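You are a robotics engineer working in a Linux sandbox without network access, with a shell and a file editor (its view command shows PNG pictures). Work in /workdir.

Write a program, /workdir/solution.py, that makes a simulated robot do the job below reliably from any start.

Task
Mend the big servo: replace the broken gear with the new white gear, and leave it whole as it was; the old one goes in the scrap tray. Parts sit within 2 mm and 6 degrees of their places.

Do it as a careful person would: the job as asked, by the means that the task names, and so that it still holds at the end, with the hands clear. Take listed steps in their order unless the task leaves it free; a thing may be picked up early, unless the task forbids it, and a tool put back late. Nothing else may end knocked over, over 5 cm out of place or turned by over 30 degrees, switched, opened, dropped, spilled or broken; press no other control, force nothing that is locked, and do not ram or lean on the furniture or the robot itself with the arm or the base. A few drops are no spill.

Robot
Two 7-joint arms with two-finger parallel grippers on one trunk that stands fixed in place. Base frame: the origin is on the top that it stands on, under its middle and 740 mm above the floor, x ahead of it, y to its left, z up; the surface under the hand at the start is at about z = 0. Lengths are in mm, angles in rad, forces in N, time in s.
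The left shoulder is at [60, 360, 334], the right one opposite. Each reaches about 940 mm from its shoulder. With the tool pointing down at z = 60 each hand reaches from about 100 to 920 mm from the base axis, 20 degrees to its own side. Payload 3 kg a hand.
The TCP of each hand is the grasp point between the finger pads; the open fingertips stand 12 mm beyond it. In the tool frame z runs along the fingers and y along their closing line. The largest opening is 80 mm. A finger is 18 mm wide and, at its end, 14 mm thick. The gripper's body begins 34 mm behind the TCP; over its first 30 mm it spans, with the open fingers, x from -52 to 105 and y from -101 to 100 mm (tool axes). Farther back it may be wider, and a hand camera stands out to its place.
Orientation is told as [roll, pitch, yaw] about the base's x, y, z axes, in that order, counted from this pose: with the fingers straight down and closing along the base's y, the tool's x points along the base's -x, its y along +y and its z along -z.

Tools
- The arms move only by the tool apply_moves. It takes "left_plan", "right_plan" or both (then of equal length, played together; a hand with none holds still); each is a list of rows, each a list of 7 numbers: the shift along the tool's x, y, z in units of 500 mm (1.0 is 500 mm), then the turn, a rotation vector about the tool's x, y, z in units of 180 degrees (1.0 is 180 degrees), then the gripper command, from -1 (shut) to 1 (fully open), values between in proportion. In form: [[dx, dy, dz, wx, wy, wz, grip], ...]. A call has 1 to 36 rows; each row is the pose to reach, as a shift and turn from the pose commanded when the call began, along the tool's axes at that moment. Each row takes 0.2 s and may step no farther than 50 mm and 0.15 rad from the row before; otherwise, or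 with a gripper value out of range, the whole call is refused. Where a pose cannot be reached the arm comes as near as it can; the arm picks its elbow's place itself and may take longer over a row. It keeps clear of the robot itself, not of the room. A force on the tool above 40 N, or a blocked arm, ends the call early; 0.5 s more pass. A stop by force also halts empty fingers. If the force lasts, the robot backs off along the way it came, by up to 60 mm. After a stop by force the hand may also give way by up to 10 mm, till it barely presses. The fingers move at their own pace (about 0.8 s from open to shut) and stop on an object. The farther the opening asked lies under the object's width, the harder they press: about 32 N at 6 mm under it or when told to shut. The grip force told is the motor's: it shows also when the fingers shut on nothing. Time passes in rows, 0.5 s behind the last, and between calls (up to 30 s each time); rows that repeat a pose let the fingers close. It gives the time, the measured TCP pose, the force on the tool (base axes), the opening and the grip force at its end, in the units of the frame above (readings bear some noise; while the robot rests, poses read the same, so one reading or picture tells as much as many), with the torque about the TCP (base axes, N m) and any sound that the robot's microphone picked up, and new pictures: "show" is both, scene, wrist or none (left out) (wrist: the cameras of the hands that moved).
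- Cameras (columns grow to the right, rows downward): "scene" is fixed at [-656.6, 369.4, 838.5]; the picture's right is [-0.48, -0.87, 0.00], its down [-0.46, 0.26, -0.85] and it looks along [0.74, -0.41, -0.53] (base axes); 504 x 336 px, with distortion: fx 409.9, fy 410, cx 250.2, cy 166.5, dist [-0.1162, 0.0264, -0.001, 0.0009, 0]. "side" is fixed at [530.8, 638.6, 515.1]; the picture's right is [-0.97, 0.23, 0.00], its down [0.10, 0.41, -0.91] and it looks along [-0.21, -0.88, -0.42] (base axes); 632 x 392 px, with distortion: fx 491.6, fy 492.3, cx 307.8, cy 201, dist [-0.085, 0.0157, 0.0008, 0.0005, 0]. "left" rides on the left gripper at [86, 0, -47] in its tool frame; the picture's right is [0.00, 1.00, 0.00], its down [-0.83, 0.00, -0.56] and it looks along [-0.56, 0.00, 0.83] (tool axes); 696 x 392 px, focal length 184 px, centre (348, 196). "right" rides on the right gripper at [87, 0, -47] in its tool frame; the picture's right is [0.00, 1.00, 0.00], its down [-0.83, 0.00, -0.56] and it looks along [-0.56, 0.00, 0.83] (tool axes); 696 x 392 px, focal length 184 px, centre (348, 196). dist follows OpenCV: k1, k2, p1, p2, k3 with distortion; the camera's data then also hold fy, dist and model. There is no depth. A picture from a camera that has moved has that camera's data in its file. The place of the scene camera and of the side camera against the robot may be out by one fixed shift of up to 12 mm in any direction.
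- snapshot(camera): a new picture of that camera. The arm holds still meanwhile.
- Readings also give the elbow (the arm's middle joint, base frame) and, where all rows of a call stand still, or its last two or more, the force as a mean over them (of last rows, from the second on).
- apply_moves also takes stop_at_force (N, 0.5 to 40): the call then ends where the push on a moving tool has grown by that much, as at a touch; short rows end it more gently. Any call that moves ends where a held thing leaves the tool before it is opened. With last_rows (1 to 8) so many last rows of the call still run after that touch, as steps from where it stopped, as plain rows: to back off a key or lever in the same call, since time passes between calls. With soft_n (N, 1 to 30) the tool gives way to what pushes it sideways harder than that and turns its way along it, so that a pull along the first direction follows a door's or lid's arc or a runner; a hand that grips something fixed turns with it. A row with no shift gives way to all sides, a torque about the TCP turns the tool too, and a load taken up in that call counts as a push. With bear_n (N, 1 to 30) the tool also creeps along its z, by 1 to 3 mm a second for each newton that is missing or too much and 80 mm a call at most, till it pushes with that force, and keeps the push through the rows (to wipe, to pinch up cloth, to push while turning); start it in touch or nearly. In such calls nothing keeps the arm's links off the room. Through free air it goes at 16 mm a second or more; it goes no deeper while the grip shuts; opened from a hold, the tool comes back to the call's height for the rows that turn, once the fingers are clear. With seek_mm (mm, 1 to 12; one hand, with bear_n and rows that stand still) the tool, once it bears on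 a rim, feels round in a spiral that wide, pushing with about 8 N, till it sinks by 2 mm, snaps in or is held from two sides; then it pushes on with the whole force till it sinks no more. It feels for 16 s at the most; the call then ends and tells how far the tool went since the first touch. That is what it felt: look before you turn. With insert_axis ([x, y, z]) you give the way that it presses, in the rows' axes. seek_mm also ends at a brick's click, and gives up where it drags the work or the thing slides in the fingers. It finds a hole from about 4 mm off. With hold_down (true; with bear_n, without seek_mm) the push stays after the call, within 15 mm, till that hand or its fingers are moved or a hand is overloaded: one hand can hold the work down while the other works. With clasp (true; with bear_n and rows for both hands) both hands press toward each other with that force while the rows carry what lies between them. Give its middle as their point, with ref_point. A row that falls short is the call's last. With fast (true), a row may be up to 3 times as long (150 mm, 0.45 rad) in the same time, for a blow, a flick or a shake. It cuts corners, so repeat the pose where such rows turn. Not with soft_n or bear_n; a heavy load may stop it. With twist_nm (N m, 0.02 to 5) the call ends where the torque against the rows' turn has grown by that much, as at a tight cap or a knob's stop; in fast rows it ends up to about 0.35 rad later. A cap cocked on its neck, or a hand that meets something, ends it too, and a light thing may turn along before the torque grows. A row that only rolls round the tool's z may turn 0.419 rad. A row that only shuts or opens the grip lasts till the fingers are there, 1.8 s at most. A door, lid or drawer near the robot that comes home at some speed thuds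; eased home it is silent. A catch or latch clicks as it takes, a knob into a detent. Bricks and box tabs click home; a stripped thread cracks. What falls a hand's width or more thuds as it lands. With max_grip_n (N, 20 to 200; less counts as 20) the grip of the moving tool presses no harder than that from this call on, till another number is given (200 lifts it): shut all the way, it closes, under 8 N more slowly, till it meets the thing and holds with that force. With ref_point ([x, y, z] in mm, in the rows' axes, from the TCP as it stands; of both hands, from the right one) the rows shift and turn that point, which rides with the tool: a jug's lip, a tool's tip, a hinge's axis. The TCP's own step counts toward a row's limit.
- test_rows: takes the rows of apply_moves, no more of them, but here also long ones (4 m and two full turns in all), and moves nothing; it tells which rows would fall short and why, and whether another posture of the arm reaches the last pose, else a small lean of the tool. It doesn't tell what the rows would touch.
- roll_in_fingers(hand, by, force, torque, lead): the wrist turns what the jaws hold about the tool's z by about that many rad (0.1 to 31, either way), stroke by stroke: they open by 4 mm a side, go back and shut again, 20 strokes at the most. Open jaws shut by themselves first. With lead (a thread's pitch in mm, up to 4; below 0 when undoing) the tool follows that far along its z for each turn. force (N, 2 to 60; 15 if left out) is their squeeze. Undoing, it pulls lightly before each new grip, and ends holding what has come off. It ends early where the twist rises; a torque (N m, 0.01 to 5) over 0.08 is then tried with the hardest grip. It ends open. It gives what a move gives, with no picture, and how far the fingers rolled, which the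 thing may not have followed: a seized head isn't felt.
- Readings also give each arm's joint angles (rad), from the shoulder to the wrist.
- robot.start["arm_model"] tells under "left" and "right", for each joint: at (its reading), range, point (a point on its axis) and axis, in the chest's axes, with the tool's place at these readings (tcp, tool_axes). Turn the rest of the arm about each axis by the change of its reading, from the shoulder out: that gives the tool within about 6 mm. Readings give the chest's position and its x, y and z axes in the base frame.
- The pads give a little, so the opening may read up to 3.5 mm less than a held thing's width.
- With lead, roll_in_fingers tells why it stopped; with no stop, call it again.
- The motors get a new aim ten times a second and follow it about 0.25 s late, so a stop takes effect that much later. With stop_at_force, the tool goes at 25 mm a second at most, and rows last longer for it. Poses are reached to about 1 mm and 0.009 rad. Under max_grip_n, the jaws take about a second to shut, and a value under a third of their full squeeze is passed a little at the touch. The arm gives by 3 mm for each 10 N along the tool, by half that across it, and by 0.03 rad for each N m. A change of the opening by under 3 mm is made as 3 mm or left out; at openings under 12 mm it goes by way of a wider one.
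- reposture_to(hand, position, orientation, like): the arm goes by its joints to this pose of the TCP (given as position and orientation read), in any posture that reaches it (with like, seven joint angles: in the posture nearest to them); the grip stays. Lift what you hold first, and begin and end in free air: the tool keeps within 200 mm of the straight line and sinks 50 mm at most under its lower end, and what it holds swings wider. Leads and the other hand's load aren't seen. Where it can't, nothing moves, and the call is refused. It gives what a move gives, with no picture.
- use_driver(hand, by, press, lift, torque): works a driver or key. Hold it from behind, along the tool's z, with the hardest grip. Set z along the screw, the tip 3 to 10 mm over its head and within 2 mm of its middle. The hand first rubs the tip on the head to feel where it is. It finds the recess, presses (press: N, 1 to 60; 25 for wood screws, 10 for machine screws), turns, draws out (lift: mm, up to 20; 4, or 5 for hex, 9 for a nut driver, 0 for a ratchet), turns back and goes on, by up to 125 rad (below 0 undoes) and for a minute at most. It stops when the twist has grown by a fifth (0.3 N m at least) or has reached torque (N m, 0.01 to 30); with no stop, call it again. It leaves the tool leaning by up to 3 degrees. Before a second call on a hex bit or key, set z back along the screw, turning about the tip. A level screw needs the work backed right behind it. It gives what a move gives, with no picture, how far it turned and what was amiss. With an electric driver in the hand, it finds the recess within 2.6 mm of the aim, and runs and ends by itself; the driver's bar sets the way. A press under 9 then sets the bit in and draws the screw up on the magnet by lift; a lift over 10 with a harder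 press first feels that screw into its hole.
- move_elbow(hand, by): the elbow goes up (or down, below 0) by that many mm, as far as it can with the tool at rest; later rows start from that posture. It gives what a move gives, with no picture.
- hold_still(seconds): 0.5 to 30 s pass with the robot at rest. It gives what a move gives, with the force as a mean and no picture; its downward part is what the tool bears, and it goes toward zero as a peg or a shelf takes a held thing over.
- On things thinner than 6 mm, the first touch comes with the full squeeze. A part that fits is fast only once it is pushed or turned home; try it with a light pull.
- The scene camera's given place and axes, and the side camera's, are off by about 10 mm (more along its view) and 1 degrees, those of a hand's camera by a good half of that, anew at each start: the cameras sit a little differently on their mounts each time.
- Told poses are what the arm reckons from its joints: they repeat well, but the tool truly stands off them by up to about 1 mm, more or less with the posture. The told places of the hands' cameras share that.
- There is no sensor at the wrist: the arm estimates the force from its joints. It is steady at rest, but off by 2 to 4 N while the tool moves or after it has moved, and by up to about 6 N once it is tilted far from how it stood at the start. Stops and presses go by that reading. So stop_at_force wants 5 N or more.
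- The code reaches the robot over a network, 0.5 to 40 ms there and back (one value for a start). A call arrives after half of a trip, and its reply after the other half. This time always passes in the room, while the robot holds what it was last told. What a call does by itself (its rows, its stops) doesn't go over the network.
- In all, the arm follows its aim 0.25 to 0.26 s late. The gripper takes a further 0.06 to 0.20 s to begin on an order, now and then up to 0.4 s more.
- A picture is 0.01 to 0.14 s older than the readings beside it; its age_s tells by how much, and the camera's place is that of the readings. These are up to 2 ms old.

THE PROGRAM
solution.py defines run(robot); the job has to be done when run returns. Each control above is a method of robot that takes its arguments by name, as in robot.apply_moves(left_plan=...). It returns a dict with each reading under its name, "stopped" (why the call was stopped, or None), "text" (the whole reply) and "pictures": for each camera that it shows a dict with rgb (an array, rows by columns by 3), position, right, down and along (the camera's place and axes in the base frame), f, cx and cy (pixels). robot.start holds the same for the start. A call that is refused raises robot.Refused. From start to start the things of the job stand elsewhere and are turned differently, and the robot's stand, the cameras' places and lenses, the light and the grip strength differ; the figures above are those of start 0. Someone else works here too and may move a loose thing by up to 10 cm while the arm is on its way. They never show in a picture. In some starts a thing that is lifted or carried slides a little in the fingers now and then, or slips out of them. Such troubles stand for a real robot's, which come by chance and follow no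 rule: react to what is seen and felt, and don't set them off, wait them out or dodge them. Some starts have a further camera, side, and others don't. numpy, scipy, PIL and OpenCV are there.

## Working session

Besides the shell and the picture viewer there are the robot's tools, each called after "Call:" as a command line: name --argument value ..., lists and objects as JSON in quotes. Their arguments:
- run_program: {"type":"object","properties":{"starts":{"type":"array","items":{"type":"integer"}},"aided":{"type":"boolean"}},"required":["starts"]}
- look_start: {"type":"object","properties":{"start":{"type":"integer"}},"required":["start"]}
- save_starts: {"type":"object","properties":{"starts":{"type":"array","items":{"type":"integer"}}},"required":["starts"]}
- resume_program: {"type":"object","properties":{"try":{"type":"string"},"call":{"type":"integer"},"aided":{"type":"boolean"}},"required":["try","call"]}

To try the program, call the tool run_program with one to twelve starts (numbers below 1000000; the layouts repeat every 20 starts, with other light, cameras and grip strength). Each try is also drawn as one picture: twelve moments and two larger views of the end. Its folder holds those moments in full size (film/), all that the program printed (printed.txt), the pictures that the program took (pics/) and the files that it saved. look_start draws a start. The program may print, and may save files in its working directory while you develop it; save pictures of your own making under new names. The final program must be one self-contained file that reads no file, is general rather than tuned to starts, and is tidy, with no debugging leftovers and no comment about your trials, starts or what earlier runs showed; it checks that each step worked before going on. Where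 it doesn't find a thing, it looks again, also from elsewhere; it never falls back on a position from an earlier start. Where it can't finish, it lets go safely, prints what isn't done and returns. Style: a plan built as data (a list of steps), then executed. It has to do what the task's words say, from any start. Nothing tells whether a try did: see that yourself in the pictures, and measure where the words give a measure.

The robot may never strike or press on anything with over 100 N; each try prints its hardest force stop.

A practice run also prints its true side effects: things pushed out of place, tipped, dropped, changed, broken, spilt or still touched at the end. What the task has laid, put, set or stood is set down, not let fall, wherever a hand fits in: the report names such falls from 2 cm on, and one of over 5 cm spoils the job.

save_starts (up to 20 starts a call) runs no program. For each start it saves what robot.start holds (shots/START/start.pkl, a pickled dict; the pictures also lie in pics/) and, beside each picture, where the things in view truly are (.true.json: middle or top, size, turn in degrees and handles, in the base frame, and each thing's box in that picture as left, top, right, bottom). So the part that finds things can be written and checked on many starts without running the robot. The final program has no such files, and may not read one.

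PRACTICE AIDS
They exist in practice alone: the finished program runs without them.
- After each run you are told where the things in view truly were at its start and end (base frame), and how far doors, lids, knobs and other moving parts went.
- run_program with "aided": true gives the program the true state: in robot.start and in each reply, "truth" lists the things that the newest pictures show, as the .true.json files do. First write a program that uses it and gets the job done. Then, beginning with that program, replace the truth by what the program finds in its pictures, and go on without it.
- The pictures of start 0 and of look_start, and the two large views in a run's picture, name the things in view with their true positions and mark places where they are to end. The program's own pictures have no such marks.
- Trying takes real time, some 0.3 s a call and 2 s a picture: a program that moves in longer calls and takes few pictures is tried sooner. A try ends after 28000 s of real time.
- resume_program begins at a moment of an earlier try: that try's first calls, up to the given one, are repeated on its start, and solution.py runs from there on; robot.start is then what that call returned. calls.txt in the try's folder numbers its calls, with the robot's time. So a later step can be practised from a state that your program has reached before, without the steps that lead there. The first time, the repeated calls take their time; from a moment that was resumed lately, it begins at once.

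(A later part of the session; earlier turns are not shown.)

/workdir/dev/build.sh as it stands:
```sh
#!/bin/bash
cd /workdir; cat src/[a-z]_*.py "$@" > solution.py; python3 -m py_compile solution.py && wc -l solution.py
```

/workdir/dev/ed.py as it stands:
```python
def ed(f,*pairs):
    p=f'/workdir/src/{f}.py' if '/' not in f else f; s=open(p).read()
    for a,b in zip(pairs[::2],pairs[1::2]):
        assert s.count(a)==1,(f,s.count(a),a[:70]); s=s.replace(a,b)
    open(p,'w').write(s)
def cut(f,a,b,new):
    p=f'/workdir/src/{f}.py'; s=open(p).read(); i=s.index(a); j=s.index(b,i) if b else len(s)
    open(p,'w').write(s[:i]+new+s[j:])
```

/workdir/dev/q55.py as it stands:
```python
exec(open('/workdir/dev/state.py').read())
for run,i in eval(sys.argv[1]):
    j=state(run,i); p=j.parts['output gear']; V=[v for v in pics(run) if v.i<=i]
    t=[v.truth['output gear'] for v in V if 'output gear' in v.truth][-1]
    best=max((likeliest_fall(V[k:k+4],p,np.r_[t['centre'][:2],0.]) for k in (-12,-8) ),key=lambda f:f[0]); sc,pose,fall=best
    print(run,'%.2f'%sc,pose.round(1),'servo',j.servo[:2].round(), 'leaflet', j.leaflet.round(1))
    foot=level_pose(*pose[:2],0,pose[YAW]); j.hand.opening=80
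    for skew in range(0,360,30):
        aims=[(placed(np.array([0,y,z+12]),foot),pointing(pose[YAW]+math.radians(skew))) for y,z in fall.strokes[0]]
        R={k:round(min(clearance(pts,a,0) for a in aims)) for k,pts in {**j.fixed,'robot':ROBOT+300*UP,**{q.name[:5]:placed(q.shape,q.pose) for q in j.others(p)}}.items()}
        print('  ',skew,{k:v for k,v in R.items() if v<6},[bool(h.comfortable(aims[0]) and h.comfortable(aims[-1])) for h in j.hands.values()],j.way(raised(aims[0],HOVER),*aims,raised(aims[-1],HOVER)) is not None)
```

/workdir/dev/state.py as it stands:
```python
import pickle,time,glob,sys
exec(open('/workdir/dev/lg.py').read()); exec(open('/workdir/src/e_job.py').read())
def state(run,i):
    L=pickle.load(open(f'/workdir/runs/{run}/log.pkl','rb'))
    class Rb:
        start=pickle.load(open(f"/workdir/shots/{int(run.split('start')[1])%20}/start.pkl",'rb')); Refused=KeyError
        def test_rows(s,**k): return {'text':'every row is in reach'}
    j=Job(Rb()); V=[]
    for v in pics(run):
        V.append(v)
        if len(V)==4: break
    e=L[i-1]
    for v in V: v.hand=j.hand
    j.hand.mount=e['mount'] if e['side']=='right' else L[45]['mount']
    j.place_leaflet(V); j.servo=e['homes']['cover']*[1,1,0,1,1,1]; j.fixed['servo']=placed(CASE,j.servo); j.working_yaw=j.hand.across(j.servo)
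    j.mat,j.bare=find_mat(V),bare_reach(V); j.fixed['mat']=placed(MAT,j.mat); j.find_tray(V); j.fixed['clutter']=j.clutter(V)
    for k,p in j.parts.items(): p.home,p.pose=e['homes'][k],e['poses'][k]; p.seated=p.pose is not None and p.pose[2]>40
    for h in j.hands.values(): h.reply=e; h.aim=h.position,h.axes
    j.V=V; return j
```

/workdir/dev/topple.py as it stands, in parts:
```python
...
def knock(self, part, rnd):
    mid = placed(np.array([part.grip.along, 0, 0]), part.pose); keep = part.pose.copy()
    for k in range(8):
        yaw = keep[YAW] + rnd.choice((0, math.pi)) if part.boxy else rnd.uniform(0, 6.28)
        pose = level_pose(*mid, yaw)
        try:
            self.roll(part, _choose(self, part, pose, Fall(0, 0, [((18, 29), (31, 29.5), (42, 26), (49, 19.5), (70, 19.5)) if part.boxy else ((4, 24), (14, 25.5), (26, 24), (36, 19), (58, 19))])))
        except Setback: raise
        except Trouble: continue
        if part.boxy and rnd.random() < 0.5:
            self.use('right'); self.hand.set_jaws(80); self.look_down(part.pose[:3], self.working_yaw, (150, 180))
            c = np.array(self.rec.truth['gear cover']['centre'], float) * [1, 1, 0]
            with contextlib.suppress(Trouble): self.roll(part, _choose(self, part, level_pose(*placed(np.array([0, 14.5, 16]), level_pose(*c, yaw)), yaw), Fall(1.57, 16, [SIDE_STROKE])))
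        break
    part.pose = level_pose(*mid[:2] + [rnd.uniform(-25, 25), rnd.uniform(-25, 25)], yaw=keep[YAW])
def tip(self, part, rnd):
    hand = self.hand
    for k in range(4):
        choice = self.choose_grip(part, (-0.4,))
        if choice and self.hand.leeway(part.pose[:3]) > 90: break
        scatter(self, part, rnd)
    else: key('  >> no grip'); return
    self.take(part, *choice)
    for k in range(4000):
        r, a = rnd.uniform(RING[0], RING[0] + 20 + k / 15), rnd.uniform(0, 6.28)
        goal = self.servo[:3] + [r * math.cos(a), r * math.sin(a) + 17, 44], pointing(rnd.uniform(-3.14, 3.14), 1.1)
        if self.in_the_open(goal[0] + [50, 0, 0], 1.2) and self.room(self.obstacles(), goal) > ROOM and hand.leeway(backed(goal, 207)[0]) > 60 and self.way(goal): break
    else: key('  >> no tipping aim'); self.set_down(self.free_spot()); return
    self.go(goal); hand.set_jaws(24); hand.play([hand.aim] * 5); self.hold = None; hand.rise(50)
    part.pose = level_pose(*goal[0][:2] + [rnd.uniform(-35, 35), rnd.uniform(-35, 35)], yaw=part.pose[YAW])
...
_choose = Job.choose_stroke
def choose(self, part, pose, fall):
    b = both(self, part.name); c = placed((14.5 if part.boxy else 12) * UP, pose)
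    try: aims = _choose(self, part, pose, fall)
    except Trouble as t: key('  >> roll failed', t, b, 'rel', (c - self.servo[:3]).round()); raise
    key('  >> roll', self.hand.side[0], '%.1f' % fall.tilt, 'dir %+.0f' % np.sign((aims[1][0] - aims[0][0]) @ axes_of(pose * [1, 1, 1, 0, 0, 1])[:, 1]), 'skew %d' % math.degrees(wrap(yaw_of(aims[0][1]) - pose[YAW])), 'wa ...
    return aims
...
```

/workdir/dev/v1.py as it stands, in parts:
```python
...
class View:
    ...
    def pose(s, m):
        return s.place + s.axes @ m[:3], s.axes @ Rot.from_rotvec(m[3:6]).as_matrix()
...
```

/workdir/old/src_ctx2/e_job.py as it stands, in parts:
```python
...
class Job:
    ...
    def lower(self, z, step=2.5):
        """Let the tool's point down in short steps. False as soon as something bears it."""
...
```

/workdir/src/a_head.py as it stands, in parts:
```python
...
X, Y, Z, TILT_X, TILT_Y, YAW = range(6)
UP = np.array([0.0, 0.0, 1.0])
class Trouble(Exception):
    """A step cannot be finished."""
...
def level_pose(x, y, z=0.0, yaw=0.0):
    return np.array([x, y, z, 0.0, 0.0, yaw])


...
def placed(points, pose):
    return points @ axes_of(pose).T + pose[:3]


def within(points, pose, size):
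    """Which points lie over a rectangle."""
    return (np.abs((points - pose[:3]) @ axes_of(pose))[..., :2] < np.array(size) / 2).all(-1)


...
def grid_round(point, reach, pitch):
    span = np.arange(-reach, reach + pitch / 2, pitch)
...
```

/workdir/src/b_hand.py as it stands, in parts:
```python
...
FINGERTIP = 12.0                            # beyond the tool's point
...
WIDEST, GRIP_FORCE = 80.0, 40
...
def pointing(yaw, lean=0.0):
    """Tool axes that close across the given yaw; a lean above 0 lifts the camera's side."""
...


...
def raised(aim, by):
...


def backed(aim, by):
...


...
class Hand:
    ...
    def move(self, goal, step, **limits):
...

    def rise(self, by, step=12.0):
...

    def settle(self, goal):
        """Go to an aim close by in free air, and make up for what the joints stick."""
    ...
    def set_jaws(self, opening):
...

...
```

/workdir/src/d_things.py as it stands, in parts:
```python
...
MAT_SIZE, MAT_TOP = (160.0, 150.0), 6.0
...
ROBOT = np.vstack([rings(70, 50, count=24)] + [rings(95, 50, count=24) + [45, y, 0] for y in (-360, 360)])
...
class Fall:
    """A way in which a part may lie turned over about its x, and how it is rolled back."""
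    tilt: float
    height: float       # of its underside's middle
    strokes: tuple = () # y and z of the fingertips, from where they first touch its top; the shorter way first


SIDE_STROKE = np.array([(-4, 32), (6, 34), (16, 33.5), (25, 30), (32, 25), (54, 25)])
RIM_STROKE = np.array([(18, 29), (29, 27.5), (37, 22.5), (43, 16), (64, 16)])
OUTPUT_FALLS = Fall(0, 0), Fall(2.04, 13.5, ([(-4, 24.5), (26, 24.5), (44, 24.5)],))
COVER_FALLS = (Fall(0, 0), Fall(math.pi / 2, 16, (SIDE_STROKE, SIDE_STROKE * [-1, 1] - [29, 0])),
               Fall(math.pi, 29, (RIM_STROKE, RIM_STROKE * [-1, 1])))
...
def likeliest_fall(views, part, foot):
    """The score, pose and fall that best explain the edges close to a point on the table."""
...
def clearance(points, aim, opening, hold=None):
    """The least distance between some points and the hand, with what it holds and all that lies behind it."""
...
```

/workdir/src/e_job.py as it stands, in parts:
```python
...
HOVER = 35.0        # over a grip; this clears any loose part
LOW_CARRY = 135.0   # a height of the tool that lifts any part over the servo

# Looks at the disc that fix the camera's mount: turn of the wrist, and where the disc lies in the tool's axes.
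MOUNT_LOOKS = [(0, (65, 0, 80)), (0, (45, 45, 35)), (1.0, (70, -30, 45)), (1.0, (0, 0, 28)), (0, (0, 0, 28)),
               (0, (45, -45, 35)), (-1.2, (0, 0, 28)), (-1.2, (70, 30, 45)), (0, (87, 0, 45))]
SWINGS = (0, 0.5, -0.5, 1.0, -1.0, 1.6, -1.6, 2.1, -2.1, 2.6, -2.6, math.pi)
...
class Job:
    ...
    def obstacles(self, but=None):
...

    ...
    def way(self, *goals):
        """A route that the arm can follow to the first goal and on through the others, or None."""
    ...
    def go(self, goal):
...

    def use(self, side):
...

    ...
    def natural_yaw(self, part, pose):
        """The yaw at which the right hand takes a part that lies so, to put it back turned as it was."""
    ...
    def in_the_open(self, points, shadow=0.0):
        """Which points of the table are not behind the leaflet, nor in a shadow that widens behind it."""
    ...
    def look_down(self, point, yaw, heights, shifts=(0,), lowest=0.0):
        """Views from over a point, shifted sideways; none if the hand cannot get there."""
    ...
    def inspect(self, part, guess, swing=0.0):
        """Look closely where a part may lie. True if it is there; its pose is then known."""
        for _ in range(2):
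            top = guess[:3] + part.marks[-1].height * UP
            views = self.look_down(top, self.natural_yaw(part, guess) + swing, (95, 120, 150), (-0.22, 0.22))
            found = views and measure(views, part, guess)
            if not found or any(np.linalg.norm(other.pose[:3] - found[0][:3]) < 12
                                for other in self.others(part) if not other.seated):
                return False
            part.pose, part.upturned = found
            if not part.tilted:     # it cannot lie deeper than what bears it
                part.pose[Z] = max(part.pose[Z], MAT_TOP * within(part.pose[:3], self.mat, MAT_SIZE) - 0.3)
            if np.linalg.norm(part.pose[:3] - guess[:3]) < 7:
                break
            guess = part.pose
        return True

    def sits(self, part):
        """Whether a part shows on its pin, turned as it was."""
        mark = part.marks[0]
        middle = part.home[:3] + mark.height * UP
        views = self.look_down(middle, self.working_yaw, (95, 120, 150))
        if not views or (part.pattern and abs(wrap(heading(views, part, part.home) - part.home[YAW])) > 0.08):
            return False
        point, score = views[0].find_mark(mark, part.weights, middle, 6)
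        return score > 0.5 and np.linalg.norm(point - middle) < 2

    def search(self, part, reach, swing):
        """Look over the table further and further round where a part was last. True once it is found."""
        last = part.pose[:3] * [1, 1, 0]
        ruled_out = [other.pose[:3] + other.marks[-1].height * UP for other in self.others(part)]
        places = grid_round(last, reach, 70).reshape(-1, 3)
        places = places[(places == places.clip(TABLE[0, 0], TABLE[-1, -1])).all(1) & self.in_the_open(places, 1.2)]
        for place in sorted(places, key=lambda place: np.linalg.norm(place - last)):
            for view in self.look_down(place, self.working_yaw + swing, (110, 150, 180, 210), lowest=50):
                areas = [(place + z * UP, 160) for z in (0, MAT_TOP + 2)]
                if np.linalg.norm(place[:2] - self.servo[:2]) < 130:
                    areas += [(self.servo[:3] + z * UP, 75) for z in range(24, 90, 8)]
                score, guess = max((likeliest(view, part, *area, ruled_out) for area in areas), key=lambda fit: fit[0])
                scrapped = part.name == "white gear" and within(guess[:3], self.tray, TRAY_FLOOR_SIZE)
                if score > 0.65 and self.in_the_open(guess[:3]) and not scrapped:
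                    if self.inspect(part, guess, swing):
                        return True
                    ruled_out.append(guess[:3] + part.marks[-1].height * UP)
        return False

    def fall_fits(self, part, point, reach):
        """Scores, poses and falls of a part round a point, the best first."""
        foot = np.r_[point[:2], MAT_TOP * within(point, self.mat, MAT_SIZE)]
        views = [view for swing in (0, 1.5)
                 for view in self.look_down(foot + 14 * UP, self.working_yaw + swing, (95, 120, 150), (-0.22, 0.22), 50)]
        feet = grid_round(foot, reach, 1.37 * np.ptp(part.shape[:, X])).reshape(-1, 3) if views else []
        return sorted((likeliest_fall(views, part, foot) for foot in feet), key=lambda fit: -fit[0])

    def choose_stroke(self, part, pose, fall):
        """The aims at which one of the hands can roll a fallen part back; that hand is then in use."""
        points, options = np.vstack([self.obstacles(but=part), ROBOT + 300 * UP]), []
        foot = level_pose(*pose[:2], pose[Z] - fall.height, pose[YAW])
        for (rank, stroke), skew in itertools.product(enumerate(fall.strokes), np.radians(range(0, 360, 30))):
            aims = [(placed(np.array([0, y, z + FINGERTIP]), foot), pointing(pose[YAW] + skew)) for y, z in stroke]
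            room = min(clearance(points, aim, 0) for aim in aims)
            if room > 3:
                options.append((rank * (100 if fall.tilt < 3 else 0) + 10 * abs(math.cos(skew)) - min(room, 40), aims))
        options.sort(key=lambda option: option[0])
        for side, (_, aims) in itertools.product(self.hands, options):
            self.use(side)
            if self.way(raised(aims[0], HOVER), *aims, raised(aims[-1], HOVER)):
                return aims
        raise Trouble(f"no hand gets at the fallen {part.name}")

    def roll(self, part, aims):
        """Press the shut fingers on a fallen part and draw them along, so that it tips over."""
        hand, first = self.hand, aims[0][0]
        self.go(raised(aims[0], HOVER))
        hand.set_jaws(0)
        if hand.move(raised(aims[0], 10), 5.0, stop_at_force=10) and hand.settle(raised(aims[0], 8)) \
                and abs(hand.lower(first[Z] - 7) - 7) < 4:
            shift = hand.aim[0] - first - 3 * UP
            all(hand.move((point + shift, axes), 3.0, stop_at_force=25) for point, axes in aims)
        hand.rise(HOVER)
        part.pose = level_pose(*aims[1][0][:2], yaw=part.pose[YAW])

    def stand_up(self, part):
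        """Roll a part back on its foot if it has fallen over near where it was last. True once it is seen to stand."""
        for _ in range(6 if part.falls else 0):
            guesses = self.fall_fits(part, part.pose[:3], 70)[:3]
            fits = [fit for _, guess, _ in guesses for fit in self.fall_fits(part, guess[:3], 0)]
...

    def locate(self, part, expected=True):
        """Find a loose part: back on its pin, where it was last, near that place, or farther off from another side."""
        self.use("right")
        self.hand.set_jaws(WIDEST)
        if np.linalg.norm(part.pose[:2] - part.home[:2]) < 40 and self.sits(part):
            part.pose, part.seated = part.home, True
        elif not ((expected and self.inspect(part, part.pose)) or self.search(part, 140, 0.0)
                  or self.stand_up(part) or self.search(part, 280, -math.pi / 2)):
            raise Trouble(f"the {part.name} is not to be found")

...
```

```bash
cd /workdir && cat dev/ed.py && python3 - <<'E'
exec(open('dev/ed.py').read())
ed('src/d_things.py', """    strokes: tuple = () # y and z of the fingertips, from where they first touch its top; the shorter way first


SIDE_STROKE = np.array([(-4, 32), (6, 34), (16, 33.5), (25, 30), (32, 25), (54, 25)])
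RIM_STROKE = np.array([(18, 29), (29, 27.5), (37, 22.5), (43, 16), (64, 16)])
OUTPUT_FALLS = Fall(0, 0), Fall(2.04, 13.5, ([(-4, 24.5), (26, 24.5), (44, 24.5)],))
""", """    strokes: tuple = () # that roll it back, the better one first


# Strokes, as y and z of the fingertips from where they first touch a part's top.
WHEEL_STROKE = np.array([(-4, 24.5), (-1, 26), (14, 26), (30, 26)])
SIDE_STROKE = np.array([(-4, 32), (6, 34), (16, 33.5), (25, 30), (32, 25), (54, 25)])
RIM_STROKE = np.array([(18, 29), (29, 27.5), (37, 22.5), (43, 16), (64, 16)])
OUTPUT_FALLS = Fall(0, 0), Fall(2.04, 13.5, (WHEEL_STROKE,))
""")
cut('src/e_job.py', "    def fall_fits(self", "    def locate(self", '''    def fall_fits(self, part, point, reach):
        """Scores, poses and falls of a part round a point, the best first."""
        foot = np.r_[point[:2], MAT_TOP * within(point, self.mat, MAT_SIZE)]
        views = [view for swing in (0, 1.5) for view in
                 self.look_down(foot + 14 * UP, self.working_yaw + swing, CLOSE, (-0.22, 0.22), OVER_FALLEN)]
        feet = grid_round(foot, reach, 1.37 * np.ptp(part.shape[:, X])).reshape(-1, 3) if views else []
        return sorted((likeliest_fall(views, part, foot) for foot in feet), key=lambda fit: -fit[0])

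    def choose_stroke(self, part, pose, fall):
        """The aims at which one of the hands, then in use, can roll a fallen part back; None if neither can."""
        points, options = np.vstack([self.obstacles(but=part), ROBOT + 300 * UP]), []
        foot = level_pose(*pose[:2], pose[Z] - fall.height, pose[YAW])
        for (rank, stroke), lean, skew in itertools.product(enumerate(fall.strokes), (0, 0.25, -0.25),
                                                            np.radians(range(0, 360, 30))):
            axes = pointing(pose[YAW] + skew, lean)
            aims = [backed((placed(np.array([0, y, z]), foot), axes), FINGERTIP) for y, z in stroke]
            room = min(clearance(points, aim, 0) for aim in aims)
            if room > PRELOAD:
                options.append((100 * rank + 200 * abs(lean) + 10 * abs(math.cos(skew)) - min(room, 40), aims))
        options.sort(key=lambda option: option[0])
        for side, (_, aims) in itertools.product(self.hands, options):
            self.use(side)
            if self.way(raised(aims[0], HOVER), *aims, raised(aims[-1], HOVER)):
                return aims
        return None

    def roll(self, part, aims):
        """Press the shut fingers on a fallen part and draw them along, so that it tips over."""
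        hand, first = self.hand, aims[0][0]
        self.go(raised(aims[0], HOVER))
        hand.set_jaws(0)
        if hand.move(raised(aims[0], 10), 5.0, stop_at_force=10) and hand.settle(raised(aims[0], 8)) \\
                and abs(hand.lower(first[Z] - 7) - 7) < 4.5:
            shift = hand.aim[0] - first - PRELOAD * UP
            for point, axes in aims:
                if not hand.move((point + shift, axes), 2.0, stop_at_force=25):
                    break
        hand.rise(HOVER)
        part.pose = level_pose(*aims[1][0][:2], yaw=part.pose[YAW])

    def stand_up(self, part):
        """Roll a part back on its foot if it has fallen over near where it was last. True once it is seen to stand."""
        for _ in range(6 if part.falls else 0):
            guesses = self.fall_fits(part, part.pose[:3], 70)[:3]
            fits = sorted((fit for _, guess, _ in guesses for fit in self.fall_fits(part, guess[:3], 0)),
                          key=lambda fit: -fit[0])
            fallen = [(pose, fall) for score, pose, fall in fits if score > 0.24 and fall.strokes]
            aims = fallen and self.choose_stroke(part, *fallen[0])
            if aims:
                self.roll(part, aims)
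            self.use("right")
            self.hand.set_jaws(WIDEST)
            if not aims or self.search(part, 0, 0.0):
                return bool(aims)
        return False

''')
ed('src/e_job.py', """LOW_CARRY = 135.0   # a height of the tool that lifts any part over the servo
""", """LOW_CARRY = 135.0   # a height of the tool that lifts any part over the servo
OVER_FALLEN = 50.0  # a height of the tool that clears a lost part, however it lies
PRELOAD = 3.0       # how far the fingers are told to go into what they roll
CLOSE = (95, 120, 150)  # heights of the camera for a close look
""", "self.natural_yaw(part, guess) + swing, (95, 120, 150), (-0.22, 0.22))", "self.natural_yaw(part, guess) + swing, CLOSE, (-0.22, 0.22))",
"self.look_down(middle, self.working_yaw, (95, 120, 150))", "self.look_down(middle, self.working_yaw, CLOSE)",
"(110, 150, 180, 210), lowest=50)", "(110, 150, 180, 210), lowest=OVER_FALLEN)")
ed('dev/topple.py', """    try: aims = _choose(self, part, pose, fall)
    except Trouble as t: key('  >> roll failed', t, b, 'rel', (c - self.servo[:3]).round()); raise
""", """    aims = _choose(self, part, pose, fall)
    if not aims: key('  >> roll failed', b, 'rel', (c - self.servo[:3]).round()); raise Trouble('no stroke')
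""", "'was', [x[1] for x in b]", "'lean %.2f' % math.asin(aims[0][1][Z, X]), 'was', [x[1] for x in b]",
"""        try:
            self.roll(part, _choose(self, part, pose, Fall(0, 0, [((18, 29), (31, 29.5), (42, 26), (49, 19.5), (70, 19.5)) if part.boxy else ((4, 24), (14, 25.5), (26, 24), (36, 19), (58, 19))])))
        except Setback: raise
        except Trouble: continue
""", """        aims = _choose(self, part, pose, Fall(0, 0, [((18, 29), (31, 29.5), (42, 26), (49, 19.5), (70, 19.5))]))
        if not aims: continue
        self.roll(part, aims)
""", "with contextlib.suppress(Trouble): self.roll(part, _choose(self, part, level_pose(*placed(np.array([0, 14.5, 16]), level_pose(*c, yaw)), yaw), Fall(1.57, 16, [SIDE_STROKE])))",
"""aims = _choose(self, part, level_pose(*placed(np.array([0, 14.5, 16]), level_pose(*c, yaw)), yaw), Fall(1.57, 16, [SIDE_STROKE]))
            if aims: self.roll(part, aims)""",
"if self.in_the_open(goal[0] + [50, 0, 0], 1.2) and", "if goal[0][X] > 110 and self.in_the_open(goal[0] + [50, 0, 0], 1.2) and")
E
dev/build.sh dev/hooks.py dev/topple.py; tail -2 dev/topple.py; python3 dev/q50.py 2>/dev/null | tail -32
```

```text
def ed(f,*pairs):
    p=f'/workdir/src/{f}.py' if '/' not in f else f; s=open(p).read()
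    for a,b in zip(pairs[::2],pairs[1::2]):
        assert s.count(a)==1,(f,s.count(a),a[:70]); s=s.replace(a,b)
    open(p,'w').write(s)
def cut(f,a,b,new):
    p=f'/workdir/src/{f}.py'; s=open(p).read(); i=s.index(a); j=s.index(b,i) if b else len(s)
    open(p,'w').write(s[:i]+new+s[j:])
1654 solution.py
    _run2(robot); builtins.print(*KEY, sep='\n')
SHORT, QUICK, RING, EPISODES = True, True, (80, 200), {'cover': 0, 'output gear': 4}
025_start104 brass  took z 75 dt  4.9 moved 182 z 178 e_off/set_down/go/travel (array([102., -89.]), 5.0, 0) OK
025_start104 brass  took z 17 dt  7.4 moved 310 z  31 take_off/set_down/move   (array([ 161., -309.]), 5.0, 0) OK
026_start113 brass  took z 75 dt  7.7 moved 237 z  42 e_off/set_down/go/travel None OK
026_start134 disc   took z 94 dt  7.5 moved 346 z  40 e_off/set_down/go/travel (array([ 100., -322.]), 5.0, 0) OK
026_start134 brass  took z 75 dt 11.3 moved 420 z  27 take_off/set_down/move   (array([ 227., -333.]), 5.0, 0) OK
027_start118 brass  took z 18 dt  5.0 moved 169 z  72 put_on/go/travel         (array([ 64., 110.]), 5.0, 0) OK
027_start136 output took z 87 dt  2.6 moved   1 z 106 fetch/take/rise/move     (array([-0., -0.]), 74.0, 0) FAIL
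030_start104 disc   took z 14 dt 30.6 moved   1 z  39 spoil/set_down/go/travel (array([137., -21.]), 17.0, 90) FAIL
031_start102 output took z 87 dt  4.4 moved 113 z  50 e_off/set_down/go/travel None OK
031_start102 brass  took z 15 dt  2.4 moved   0 z  40 spoil/take/rise/move     None OK
031_start110 white  took z 20 dt  3.7 moved  65 z  68 poil/turn_over/go/travel (array([ -2., 166.]), 15.0, 19) FAIL
031_start113 white  took z454 dt 64.5 moved 578 z  41 spoil/set_down/go/travel (array([ 143., -235.]), 5.0, 0) FAIL
031_start113 brass  took z 14 dt 21.0 moved   1 z  39 spoil/set_down/go/travel (array([ 55., -32.]), 5.0, 0) FAIL
032_start121 disc   took z 14 dt  2.9 moved   1 z  39 put_on/go/travel         (array([ 132., -295.]), 5.0, 0) OK
032_start125 white  took z 16 dt  4.4 moved 136 z  50 put_on/go/travel         (array([ -1., 203.]), 15.0, 19) OK
033_start130 output took z 24 dt  2.3 moved   1 z  49 fetch/take/rise/move     (array([157., 128.]), 12.0, 0) OK
033_start132 white  took z 16 dt  4.5 moved  73 z  55 put_on/go/travel         (array([ 134., -294.]), 5.0, 0) OK
033_start135 output took z 26 dt  2.5 moved   1 z  50 fetch/take/rise/move     (array([108.,  66.]), 12.0, 0) OK
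033_start135 output took z 25 dt  5.2 moved  75 z  99 put_on/go/travel         (array([55., 42.]), 12.0, 0) OK
035_start174 disc   took z 14 dt  4.4 moved  22 z  49 put_on/go/travel         (array([ 144., -353.]), 5.0, 180) OK
040_start191 cover  took z 72 dt  6.1 moved 158 z  59 e_off/set_down/go/travel (array([-110.,  -89.]), 15.0, 0) OK
040_start312 disc   took z 93 dt  8.3 moved 334 z  49 e_off/set_down/go/travel (array([ 149., -287.]), 5.0, 0) OK
045_start256 white  took z 17 dt  5.0 moved  77 z  57 put_on/go/travel         (array([-41.,  98.]), 5.0, 0) OK
046_start261 cover  took z 72 dt  9.9 moved 399 z  58 e_off/set_down/go/travel (array([ 138., -343.]), 15.0, 0) OK
048_start273 brass  took z 74 dt  6.4 moved 303 z  51 e_off/set_down/go/travel (array([  74., -236.]), 5.0, 0) OK
048_start289 output took z 87 dt  4.0 moved 126 z  61 e_off/set_down/go/travel (array([ 19., 127.]), 11.0, 99) FAIL
048_start290 white  took z 22 dt  2.7 moved   1 z  57 fetch/take/rise/move     (array([-26., 183.]), 11.0, 0) OK
049_start329 brass  took z 74 dt  7.4 moved 328 z  36 take_off/set_down/move   (array([138., 316.]), 5.0, 0) OK
054_start500 disc   took z 14 dt  2.8 moved   0 z  49 fetch/take/rise/move     (array([125., -71.]), 5.0, 0) OK
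054_start511 cover  took z 72 dt  5.0 moved  94 z  73 e_off/set_down/go/travel (array([-123.,  -40.]), 15.0, 180) FAIL
056_start377 disc   took z 93 dt  5.1 moved  93 z  65 e_off/set_down/go/travel (array([ 62., -41.]), 5.0, 0) FAIL
174Traceback (most recent call last):
  File "<stdin>", line 17, in <module>
  File "<string>", line 7, in cut
FileNotFoundError: [Errno 2] No such file or directory: '/workdir/src/src/e_job.py.py'
```

```bash
cd /workdir && python3 - <<'E'
exec(open('dev/ed.py').read())
cut('e_job', "    def fall_fits(self", "    def locate(self", '''    def fall_fits(self, part, point, reach):
        """Scores, poses and falls of a part round a point, the best first."""
        foot = np.r_[point[:2], MAT_TOP * within(point, self.mat, MAT_SIZE)]
        views = [view for swing in (0, 1.5) for view in
                 self.look_down(foot + 14 * UP, self.working_yaw + swing, CLOSE, (-0.22, 0.22), OVER_FALLEN)]
        feet = grid_round(foot, reach, 1.37 * np.ptp(part.shape[:, X])).reshape(-1, 3) if views else []
        return sorted((likeliest_fall(views, part, foot) for foot in feet), key=lambda fit: -fit[0])

    def choose_stroke(self, part, pose, fall):
        """The aims at which one of the hands, then in use, can roll a fallen part back; None if neither can."""
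        points, options = np.vstack([self.obstacles(but=part), ROBOT + 300 * UP]), []
        foot = level_pose(*pose[:2], pose[Z] - fall.height, pose[YAW])
        for (rank, stroke), lean, skew in itertools.product(enumerate(fall.strokes), (0, 0.25, -0.25),
                                                            np.radians(range(0, 360, 30))):
            axes = pointing(pose[YAW] + skew, lean)
            aims = [backed((placed(np.array([0, y, z]), foot), axes), FINGERTIP) for y, z in stroke]
            room = min(clearance(points, aim, 0) for aim in aims)
            if room > PRELOAD:
                options.append((100 * rank + 200 * abs(lean) + 10 * abs(math.cos(skew)) - min(room, 40), aims))
        options.sort(key=lambda option: option[0])
        for side, (_, aims) in itertools.product(self.hands, options):
            self.use(side)
            if self.way(raised(aims[0], HOVER), *aims, raised(aims[-1], HOVER)):
                return aims
        return None

    def roll(self, part, aims):
        """Press the shut fingers on a fallen part and draw them along, so that it tips over."""
        hand, first = self.hand, aims[0][0]
        self.go(raised(aims[0], HOVER))
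        hand.set_jaws(0)
        if hand.move(raised(aims[0], 10), 5.0, stop_at_force=10) and hand.settle(raised(aims[0], 8)) \\
                and abs(hand.lower(first[Z] - 7) - 7) < 4.5:
            shift = hand.aim[0] - first - PRELOAD * UP
            for point, axes in aims:
                if not hand.move((point + shift, axes), 2.0, stop_at_force=25):
                    break
        hand.rise(HOVER)
        part.pose = level_pose(*aims[1][0][:2], yaw=part.pose[YAW])

    def stand_up(self, part):
        """Roll a part back on its foot if it has fallen over near where it was last. True once it is seen to stand."""
        for _ in range(6 if part.falls else 0):
            guesses = self.fall_fits(part, part.pose[:3], 70)[:3]
            fits = sorted((fit for _, guess, _ in guesses for fit in self.fall_fits(part, guess[:3], 0)),
                          key=lambda fit: -fit[0])
            fallen = [(pose, fall) for score, pose, fall in fits if score > 0.24 and fall.strokes]
            aims = fallen and self.choose_stroke(part, *fallen[0])
            if aims:
                self.roll(part, aims)
            self.use("right")
            self.hand.set_jaws(WIDEST)
            if not aims or self.search(part, 0, 0.0):
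                return bool(aims)
        return False

''')
ed('e_job', """LOW_CARRY = 135.0   # a height of the tool that lifts any part over the servo
""", """LOW_CARRY = 135.0   # a height of the tool that lifts any part over the servo
OVER_FALLEN = 50.0  # a height of the tool that clears a lost part, however it lies
PRELOAD = 3.0       # how far the fingers are told to go into what they roll
CLOSE = (95, 120, 150)  # heights of the camera for a close look
""", "self.natural_yaw(part, guess) + swing, (95, 120, 150), (-0.22, 0.22))", "self.natural_yaw(part, guess) + swing, CLOSE, (-0.22, 0.22))",
"self.look_down(middle, self.working_yaw, (95, 120, 150))", "self.look_down(middle, self.working_yaw, CLOSE)",
"(110, 150, 180, 210), lowest=50)", "(110, 150, 180, 210), lowest=OVER_FALLEN)")
ed('dev/topple.py', """    try: aims = _choose(self, part, pose, fall)
    except Trouble as t: key('  >> roll failed', t, b, 'rel', (c - self.servo[:3]).round()); raise
""", """    aims = _choose(self, part, pose, fall)
    if not aims: key('  >> roll failed', b, 'rel', (c - self.servo[:3]).round()); raise Trouble('no stroke')
""", "'was', [x[1] for x in b]", "'lean %.2f' % math.asin(aims[0][1][Z, X]), 'was', [x[1] for x in b]",
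"""        try:
            self.roll(part, _choose(self, part, pose, Fall(0, 0, [((18, 29), (31, 29.5), (42, 26), (49, 19.5), (70, 19.5)) if part.boxy else ((4, 24), (14, 25.5), (26, 24), (36, 19), (58, 19))])))
        except Setback: raise
        except Trouble: continue
""", """        aims = _choose(self, part, pose, Fall(0, 0, [((18, 29), (31, 29.5), (42, 26), (49, 19.5), (70, 19.5))]))
        if not aims: continue
        self.roll(part, aims)
""", "with contextlib.suppress(Trouble): self.roll(part, _choose(self, part, level_pose(*placed(np.array([0, 14.5, 16]), level_pose(*c, yaw)), yaw), Fall(1.57, 16, [SIDE_STROKE])))",
"""aims = _choose(self, part, level_pose(*placed(np.array([0, 14.5, 16]), level_pose(*c, yaw)), yaw), Fall(1.57, 16, [SIDE_STROKE]))
            if aims: self.roll(part, aims)""",
"if self.in_the_open(goal[0] + [50, 0, 0], 1.2) and", "if goal[0][X] > 110 and self.in_the_open(goal[0] + [50, 0, 0], 1.2) and")
E
dev/build.sh dev/hooks.py dev/topple.py; cat runs/050_start409/printed.txt | cut -c1-300; ls runs/050_start409 runs/050_start409/film; grep -n "" runs/050_start409/calls.txt | sed -n 95,135p | cut -c1-160
```

```text
1662 solution.py
setback: the output gear slipped from the fingers
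Stopped: the output gear is not to be seen lying flat anywhere. Not done: put the output gear back; put the cover back; put the disc back; see that the broken gear is still in the tray; clear the hands
runs/050_start409:
calls.txt
film
film.png
pics
printed.txt
solution.py

runs/050_start409/film:
00_0s.png
01_38s.png
02_76s.png
03_111s.png
04_156s.png
05_217s.png
06_270s.png
07_372s.png
08_508s.png
09_630s.png
10_736s.png
11_852s.png
95:95 87.8 s apply_moves
96:96 88.9 s apply_moves
97:97 89.8 s apply_moves
98:98 91.2 s apply_moves
99:99 92.3 s apply_moves
100:100 93.8 s apply_moves
101:101 93.9 s test_rows
102:102 94.0 s test_rows
103:103 97.8 s apply_moves
104:104 98.9 s apply_moves
105:105 98.9 s snapshot
106:106 99.0 s test_rows
107:107 100.5 s apply_moves
108:108 100.6 s snapshot
109:109 100.9 s test_rows
110:110 102.7 s apply_moves
111:111 104.2 s apply_moves
112:112 105.7 s apply_moves
113:113 106.5 s apply_moves
114:114 107.2 s apply_moves
115:115 108.0 s apply_moves
116:116 108.7 s apply_moves
117:117 109.4 s apply_moves
118:118 110.6 s apply_moves
119:119 111.7 s apply_moves
120:120 112.8 s apply_moves
121:121 114.0 s apply_moves
122:122 115.1 s apply_moves
123:123 116.3 s apply_moves
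124:124 117.6 s apply_moves
125:125 118.7 s apply_moves
126:126 120.9 s apply_moves
127:127 121.0 s test_rows
128:128 121.0 s test_rows
129:129 122.0 s apply_moves
130:130 123.0 s reposture_to
131:131 124.5 s reposture_to
132:132 126.3 s reposture_to
133:133 127.0 s apply_moves
134:134 129.4 s apply_moves
135:135 131.1 s apply_moves
```

Call:
run_program --starts '[360,369,377,385,363,378]' --aided true

```text
start 360: the program ran to its end; ended at 747 s after 732 calls; force stops 0; side effects: none; picture: runs/059_start360/film.png
truly, at the start (base frame, mm): white gear middle [265.0, 83.0, 11.0], turned -77.0 degrees; gear cover middle [253.0, -50.0, 63.0], turned -90.0 degrees; servo disc middle [253.0, -67.0, 84.0], turned -90.0 degrees; scrap tray top [108.0, -111.0, 4.0], turned 113.0 degrees; servo leaflet middle [563.0, -43.0, 133.0], turned -73.0 degrees
truly, at the end (base frame, mm): black gear middle [253.0, -48.0, 53.0], turned -90.0 degrees; white gear middle [265.0, 83.0, 11.0], turned -77.0 degrees; brass gear middle [253.0, -48.0, 63.0], turned -90.0 degrees; output gear middle [341.0, -25.0, 12.0], turned 156.0 degrees; ball bearing middle [341.0, -25.0, 8.0], turned 168.0 degrees; gear cover middle [380.0, -241.0, 15.0], turned -90.0 degrees; servo disc middle [380.0, -140.0, 5.0], turned -90.0 degrees; broken gear middle [253.0, -67.0, 58.0], turned -90.0 degrees; scrap tray top [108.0, -111.0, 4.0], turned 113.0 degrees; number six rib middle [487.0, 383.0, 18.0], turned -180.0 degrees; number three rib middle [454.0, 376.0, 18.0], turned -180.0 degrees
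calls 517 cpu 131 setbacks 0 | [511] Stopped: done. Not done: 
[204]   >> roll r 2.0 dir +1 skew 0 lean 0.00 was [118, 124] err [1. 0.] rel [71. 52.]
[226]   >> STANDS [([325.0, -30.0, 12.0], 0), ([325.0, -30.0, 8.0], 0)]
[296]   >> roll r 2.0 dir +1 skew -150 lean 0.00 was [118, 122] err [-1. -0.] rel [90. 44.]
[323]   >> STANDS [([346.0, -2.0, 12.0], 0), ([346.0, -3.0, 8.0], 0)]
[398]   >> roll r 2.0 dir +1 skew 180 lean 0.00 was [117, 124] err [-0.  0.] rel [90. 23.]
[423]   >> STANDS [([335.0, -27.0, 12.0], 0), ([335.0, -27.0, 8.0], 0)]
[484]   >> roll r 2.0 dir +1 skew 0 lean 0.00 was [117, 122] err [1. 1.] rel [79. 57.]
[511]   >> STANDS [([341.0, -25.0, 12.0], 0), ([341.0, -25.0, 8.0], 0)]

start 369: the program ran to its end; ended at 645 s after 641 calls; force stops 0; side effects: none; picture: runs/059_start369/film.png
truly, at the start (base frame, mm): white gear middle [255.0, 143.0, 15.0], turned -65.0 degrees; gear cover middle [203.0, 0.0, 63.0], turned -90.0 degrees; servo disc middle [203.0, -17.0, 84.0], turned -90.0 degrees; scrap tray top [148.0, -212.0, 4.0], turned -78.0 degrees; servo leaflet middle [460.0, -32.0, 133.0], turned -96.0 degrees; number six rib middle [437.0, 433.0, 18.0], turned -180.0 degrees; number three rib middle [404.0, 426.0, 18.0], turned -180.0 degrees
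truly, at the end (base frame, mm): white gear middle [255.0, 143.0, 15.0], turned -65.0 degrees; brass gear middle [203.0, 2.0, 63.0], turned -91.0 degrees; gear cover middle [80.0, 181.0, 15.0], turned -90.0 degrees; servo disc middle [301.0, -99.0, 5.0], turned 179.0 degrees; scrap tray top [148.0, -212.0, 4.0], turned -78.0 degrees
calls 480 cpu 46 setbacks 0 | [472] Stopped: done. Not done: 
[158]   >> no tipping aim
[172]   >> STANDS [([341.0, 299.0, 12.0], 0), ([341.0, 299.0, 8.0], 0)]
[266]   >> roll r 2.0 dir +1 skew 0 lean 0.00 was [117, 124] err [1. 0.] rel [72. 56.]
[292]   >> STANDS [([274.0, 24.0, 12.0], 0), ([274.0, 24.0, 8.0], 0)]
[310]   >> no tipping aim
[325]   >> STANDS [([341.0, 300.0, 12.0], 0), ([341.0, 299.0, 8.0], 0)]
[468]   >> no grip
[472]   >> STANDS [([104.0, -60.0, 12.0], 0), ([104.0, -61.0, 8.0], 0)]

start 377: the program ran to its end; ended at 749 s after 720 calls; force stops 0; side effects: none; picture: runs/059_start377/film.png
truly, at the start (base frame, mm): white gear middle [280.0, 169.0, 11.0], turned -78.0 degrees; gear cover middle [203.0, 0.0, 63.0], turned -90.0 degrees; servo disc middle [203.0, -17.0, 84.0], turned -90.0 degrees; scrap tray top [192.0, -244.0, 4.0], turned -52.0 degrees; servo leaflet middle [471.0, -92.0, 133.0], turned -99.0 degrees
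truly, at the end (base frame, mm): white gear middle [280.0, 169.0, 11.0], turned -78.0 degrees; brass gear middle [203.0, 2.0, 63.0], turned -90.0 degrees; gear cover middle [399.0, 280.0, 15.0], turned -90.0 degrees; servo disc middle [300.0, -100.0, 5.0], turned -162.0 degrees; broken gear middle [203.0, -17.0, 58.0], turned -90.0 degrees; scrap tray top [192.0, -244.0, 4.0], turned -52.0 degrees
calls 513 cpu 130 setbacks 0 | [506] Stopped: done. Not done: 
[206]   >> roll r 2.0 dir +1 skew 0 lean 0.00 was [117, 124] err [ 3. -0.] rel [86. 47.]
[229]   >> STANDS [([289.0, 13.0, 12.0], 0), ([288.0, 13.0, 8.0], 0)]
[295]   >> roll r 2.0 dir +1 skew 0 lean 0.00 was [117, 123] err [ 1. -0.] rel [76. 54.]
[318]   >> STANDS [([283.0, 16.0, 12.0], 0), ([283.0, 16.0, 8.0], 0)]
[384]   >> roll r 2.0 dir +1 skew 0 lean 0.00 was [117, 125] err [1. 0.] rel [92. 49.]
[410]   >> STANDS [([295.0, 15.0, 12.0], 0), ([295.0, 16.0, 8.0], 0)]
[484]   >> roll r 2.0 dir +1 skew -30 lean 0.00 was [118, 124] err [-0.  0.] rel [89. 64.]
[506]   >> STANDS [([295.0, 32.0, 12.0], 0), ([295.0, 32.0, 8.0], 0)]

start 385: the program ran to its end; ended at 828 s after 775 calls; force stops 0; side effects: none; picture: runs/059_start385/film.png
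truly, at the start (base frame, mm): white gear middle [228.0, 162.0, 11.0], turned -97.0 degrees; gear cover middle [253.0, 0.0, 63.0], turned -90.0 degrees; servo disc middle [253.0, -17.0, 84.0], turned -90.0 degrees; scrap tray top [173.0, -208.0, 4.0], turned -80.0 degrees; servo leaflet middle [531.0, -56.0, 133.0], turned -104.0 degrees
truly, at the end (base frame, mm): white gear middle [228.0, 162.0, 11.0], turned -97.0 degrees; brass gear middle [253.0, 2.0, 63.0], turned -90.0 degrees; output gear middle [335.0, -9.0, 12.0], turned -120.0 degrees; ball bearing middle [335.0, -9.0, 8.0], turned -130.0 degrees; gear cover middle [120.0, 141.0, 15.0], turned -90.0 degrees; servo disc middle [320.0, -120.0, 5.0], turned -103.0 degrees; broken gear middle [253.0, -17.0, 58.0], turned -89.0 degrees; scrap tray top [173.0, -208.0, 4.0], turned -80.0 degrees; number six rib middle [487.0, 433.0, 18.0], turned -180.0 degrees
calls 556 cpu 130 setbacks 0 | [552] Stopped: done. Not done: 
[198]   >> roll r 2.0 dir +1 skew 0 lean 0.00 was [117, 123] err [ 1. -1.] rel [100.  21.]
[224]   >> STANDS [([349.0, -15.0, 12.0], 0), ([349.0, -15.0, 8.0], 0)]
[291]   >> roll r 2.0 dir +1 skew 0 lean 0.00 was [117, 123] err [ 2. -0.] rel [85. 33.]
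[318]   >> STANDS [([333.0, 1.0, 12.0], 0), ([333.0, 2.0, 8.0], 0)]
[390]   >> roll r 2.0 dir +1 skew 120 lean 0.00 was [117, 123] err [0. 1.] rel [114.  62.]
[420]   >> STANDS [([374.0, 24.0, 12.0], 0), ([374.0, 24.0, 8.0], 0)]
[530]   >> roll r 2.0 dir +1 skew 0 lean 0.00 was [118, 125] err [1. 0.] rel [85. 20.]
[552]   >> STANDS [([335.0, -9.0, 12.0], 0), ([335.0, -9.0, 8.0], 0)]

start 363: the program ran to its end; ended at 620 s after 578 calls; force stops 0; side effects: none; picture: runs/059_start363/film.png
truly, at the start (base frame, mm): white gear middle [257.0, 193.0, 11.0], turned -97.0 degrees; gear cover middle [253.0, 50.0, 63.0], turned -90.0 degrees; servo disc middle [253.0, 33.0, 84.0], turned -90.0 degrees; scrap tray top [229.0, -176.0, 4.0], turned -102.0 degrees; servo leaflet middle [535.0, 104.0, 133.0], turned -81.0 degrees; number three rib middle [454.0, 476.0, 18.0], turned -180.0 degrees; number six rib middle [487.0, 483.0, 18.0], turned -180.0 degrees; number eight rib middle [421.0, 487.0, 18.0], turned -180.0 degrees; number one rib middle [388.0, 472.0, 18.0], turned -180.0 degrees; number five rib middle [355.0, 481.0, 18.0], turned -180.0 degrees; number nine rib middle [322.0, 490.0, 18.0], turned -180.0 degrees
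truly, at the end (base frame, mm): black gear middle [253.0, 52.0, 53.0], turned -90.0 degrees; white gear middle [257.0, 193.0, 11.0], turned -97.0 degrees; brass gear middle [253.0, 52.0, 63.0], turned -90.0 degrees; output gear middle [223.0, 133.0, 8.0], turned 113.0 degrees; ball bearing middle [224.0, 132.0, 9.0], turned 94.0 degrees; gear cover middle [443.0, -280.0, 15.0], turned -90.0 degrees; servo disc middle [277.0, -98.0, 5.0], turned -90.0 degrees; broken gear middle [253.0, 33.0, 58.0], turned -90.0 degrees; scrap tray top [229.0, -176.0, 4.0], turned -102.0 degrees
calls 409 cpu 100 setbacks 0 | [401] Stopped: no stroke. Not done: take the output gear off; take the brass gear off; put the broken gear in 
[211]   >> roll r 2.0 dir +1 skew 150 lean -0.25 was [117, 122] err [1. 1.] rel [ 71. -16.]
[243]   >> STANDS [([312.0, 33.0, 12.0], 0), ([312.0, 33.0, 8.0], 0)]
[305]   >> roll r 2.0 dir +1 skew -30 lean 0.00 was [117, 125] err [-0. -1.] rel [-28. 108.]
[333]   >> STANDS [([245.0, 146.0, 12.0], 0), ([244.0, 145.0, 8.0], 0)]
[401]   >> roll failed [([223.0, 133.0, 8.0], 117), ([224.0, 132.0, 9.0], 121)] rel [-29. 102.   8.]

start 378: the program ran to its end; ended at 678 s after 669 calls; force stops 1, the hardest at 40 N; side effects: none; picture: runs/059_start378/film.png
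truly, at the start (base frame, mm): white gear middle [204.0, 195.0, 11.0], turned -99.0 degrees; gear cover middle [203.0, 50.0, 63.0], turned -90.0 degrees; servo disc middle [203.0, 33.0, 84.0], turned -90.0 degrees; scrap tray top [108.0, -119.0, 4.0], turned -59.0 degrees; servo leaflet middle [488.0, -1.0, 133.0], turned -103.0 degrees; number six rib middle [437.0, 483.0, 18.0], turned -180.0 degrees; number three rib middle [404.0, 476.0, 18.0], turned -180.0 degrees; number eight rib middle [371.0, 487.0, 18.0], turned -180.0 degrees; number one rib middle [338.0, 472.0, 18.0], turned -180.0 degrees; number five rib middle [305.0, 481.0, 18.0], turned -180.0 degrees; number nine rib middle [272.0, 490.0, 18.0], turned -180.0 degrees; number two rib middle [239.0, 474.0, 18.0], turned -180.0 degrees; number seven rib middle [206.0, 485.0, 18.0], turned -180.0 degrees
truly, at the end (base frame, mm): black gear middle [203.0, 52.0, 53.0], turned -90.0 degrees; white gear middle [204.0, 195.0, 11.0], turned -99.0 degrees; brass gear middle [203.0, 52.0, 63.0], turned -90.0 degrees; output gear middle [321.0, 74.0, 12.0], turned -131.0 degrees; ball bearing middle [320.0, 75.0, 8.0], turned -120.0 degrees; gear cover middle [381.0, -340.0, 15.0], turned -90.0 degrees; servo disc middle [260.0, -80.0, 5.0], turned -90.0 degrees; broken gear middle [203.0, 33.0, 58.0], turned -89.0 degrees; scrap tray top [108.0, -119.0, 4.0], turned -59.0 degrees
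calls 478 cpu 100 setbacks 1 | [472] Stopped: done. Not done: 
[198]   >> roll r 2.0 dir +1 skew 29 lean 0.00 was [117, 123] err [4. 0.] rel [105.  47.]
[225]   >> STANDS [([302.0, 63.0, 12.0], 0), ([302.0, 64.0, 8.0], 0)]
[294]   >> roll r 2.0 dir +1 skew 0 lean 0.00 was [117, 122] err [ 2. -1.] rel [82. 17.]
[320]   >> STANDS [([277.0, 35.0, 12.0], 0), ([277.0, 35.0, 8.0], 0)]
[444]   >> roll r 2.0 dir +1 skew 149 lean 0.00 was [117, 125] err [1. 1.] rel [116.  60.]
[472]   >> STANDS [([321.0, 74.0, 12.0], 0), ([320.0, 75.0, 8.0], 0)]
```

```bash
cd /workdir; grep -nE 'STOP|setback' -B3 -A3 runs/059_start378/out.txt | cut -c1-260; tail -12 runs/059_start363/out.txt | cut -c1-260; python3 dev/q55.py "[('059_start363',401)]"
```

```text
36-[221]    MOVED ball bearing [305.0, 79.0, 9.0] -> [302.0, 64.0, 8.0] tilt 0 tcp [306.6, 136.5, 62.8] take_off/locate/stand_up/search/look_down/look_from/look
37-[225]   inspect output gear True (302.3 63.6 0.7 | 0 0 -178.0) true (302 63 0 | 0 -173)
38-[225]   >> STANDS [([302.0, 63.0, 12.0], 0), ([302.0, 64.0, 8.0], 0)]
39:[243]    STOP e tool passed its limit at 40 N (the readings are from after the stop) [301.9, 63.3, 30.1] take_off/tip/take/set_jaws/play
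40-[245]   took output gear right w 6.0 [11.9  0.  26.9]
41-[246]    SLID output gear [ 6.3  0.8 17.3  0.3] -> [ 6.3 -0.4 17.6 12. ] tilt 36 tcp [295.7, 60.4, 43.5] w 6.0 take_off/tip/go/travel/play
42-[251]    SLID output gear [ 6.3 -0.4 17.6 12. ] -> [ 6.  -0.4 17.2 25. ] tilt 75 tcp [288.4, 57.6, 51.8] w 6.0 take_off/tip/go/travel/play
--
54-[316]    MOVED ball bearing [282.0, 49.0, 9.0] -> [277.0, 35.0, 8.0] tilt 0 tcp [280.9, 107.1, 62.7] take_off/locate/stand_up/search/look_down/look_from/look
55-[320]   inspect output gear True (277.4 35.0 0.4 | 0 0 -178.0) true (277 35 0 | 0 10)
56-[320]   >> STANDS [([277.0, 35.0, 12.0], 0), ([277.0, 35.0, 8.0], 0)]
57:[341]    STOP stopped in row 6 (right hand): the held thing left the tool [276.6, 35.1, 62.3] take_off/tip/take/rise/move/play
58-[341]    SLID output gear [ 6.3 -0.1 14.   0. ] -> [19.8  0.1 46.3  0. ] tilt 0 tcp [276.6, 35.1, 62.3] w 0.0 take_off/tip/take/rise/move/play
59:[341] setback: the output gear slipped from the fingers
60-[349]   inspect output gear True (277.2 34.2 0.9 | 0 0 -178.1) true (277 35 0 | 0 15)
61-[366]   took output gear right w 8.4 [-0.5  0.  25. ]
62-[375]   let go (320.0 99.9 0.9 | 0 0 -178.1)
[361]       test 15 (row 6: the arm would meet the other arm
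[361]       test 13 (row 6: the arm would meet the other arm
[366]   inspect output gear False guess (224.3 125.4 0.0 | 0 0 147.4) true (223 133 -10 | 117 113)
[368]   >> Search output gear 0 False
[376]   fits 70 [('0.45', 2.0, [258.0, 197.0, 8.0]), ('0.29', 2.0, [222.0, 133.0, 8.0]), ('0.22', 0, [215.0, 175.0, 12.0])] [([223.0, 133.0, 8.0], 117), ([224.0, 132.0, 9.0], 121)]
[384]   fits 0 [('0.66', 0, [257.0, 193.0, 18.0])] [([223.0, 133.0, 8.0], 117), ([224.0, 132.0, 9.0], 121)]
[392]   fits 0 [('0.30', 2.0, [224.0, 135.0, 8.0])] [([223.0, 133.0, 8.0], 117), ([224.0, 132.0, 9.0], 121)]
[396]       test 16 (row 11: the arm would meet the robot's body
[396]       test 14 (row 11: the arm would meet the robot's body
[401]   fits 0 [('0.26', 0, [232.0, 190.0, 18.0])] [([223.0, 133.0, 8.0], 117), ([224.0, 132.0, 9.0], 121)]
[401]   >> roll failed [([223.0, 133.0, 8.0], 117), ([224.0, 132.0, 9.0], 121)] rel [-29. 102.   8.]
[401] Stopped: no stroke. Not done: take the output gear off; take the brass gear off; put the broken gear in the tray; put the white gear on; put the brass gear back; put the output gear back; put the cover back; put the disc back; see that the broken gear is
059_start363 0.33 [230.6 126.4  13.5  -1.4  -1.5   4. ] servo [253.  33.] leaflet [4.42e+02 8.65e+01 0.00e+00 0.00e+00 0.00e+00 2.00e-01]
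   0 {'servo': -2, 'brass': 3} [True, True] True
   30 {'servo': 0, 'brass': 4} [True, True] True
   60 {'servo': 1, 'brass': 4} [False, True] False
   90 {'servo': -2, 'brass': 4} [False, True] False
   120 {'servo': -2, 'brass': 3} [True, True] True
   150 {'servo': -2, 'brass': 3} [True, True] True
   180 {'servo': -2, 'brass': 3} [True, True] True
   210 {'servo': 0, 'brass': 3} [True, False] True
   240 {'servo': 0, 'brass': 3} [True, True] True
   270 {'servo': -2, 'brass': 3} [True, True] True
   300 {'servo': -2, 'brass': 3} [True, True] True
   330 {'servo': -2, 'brass': 3} [True, True] True
```

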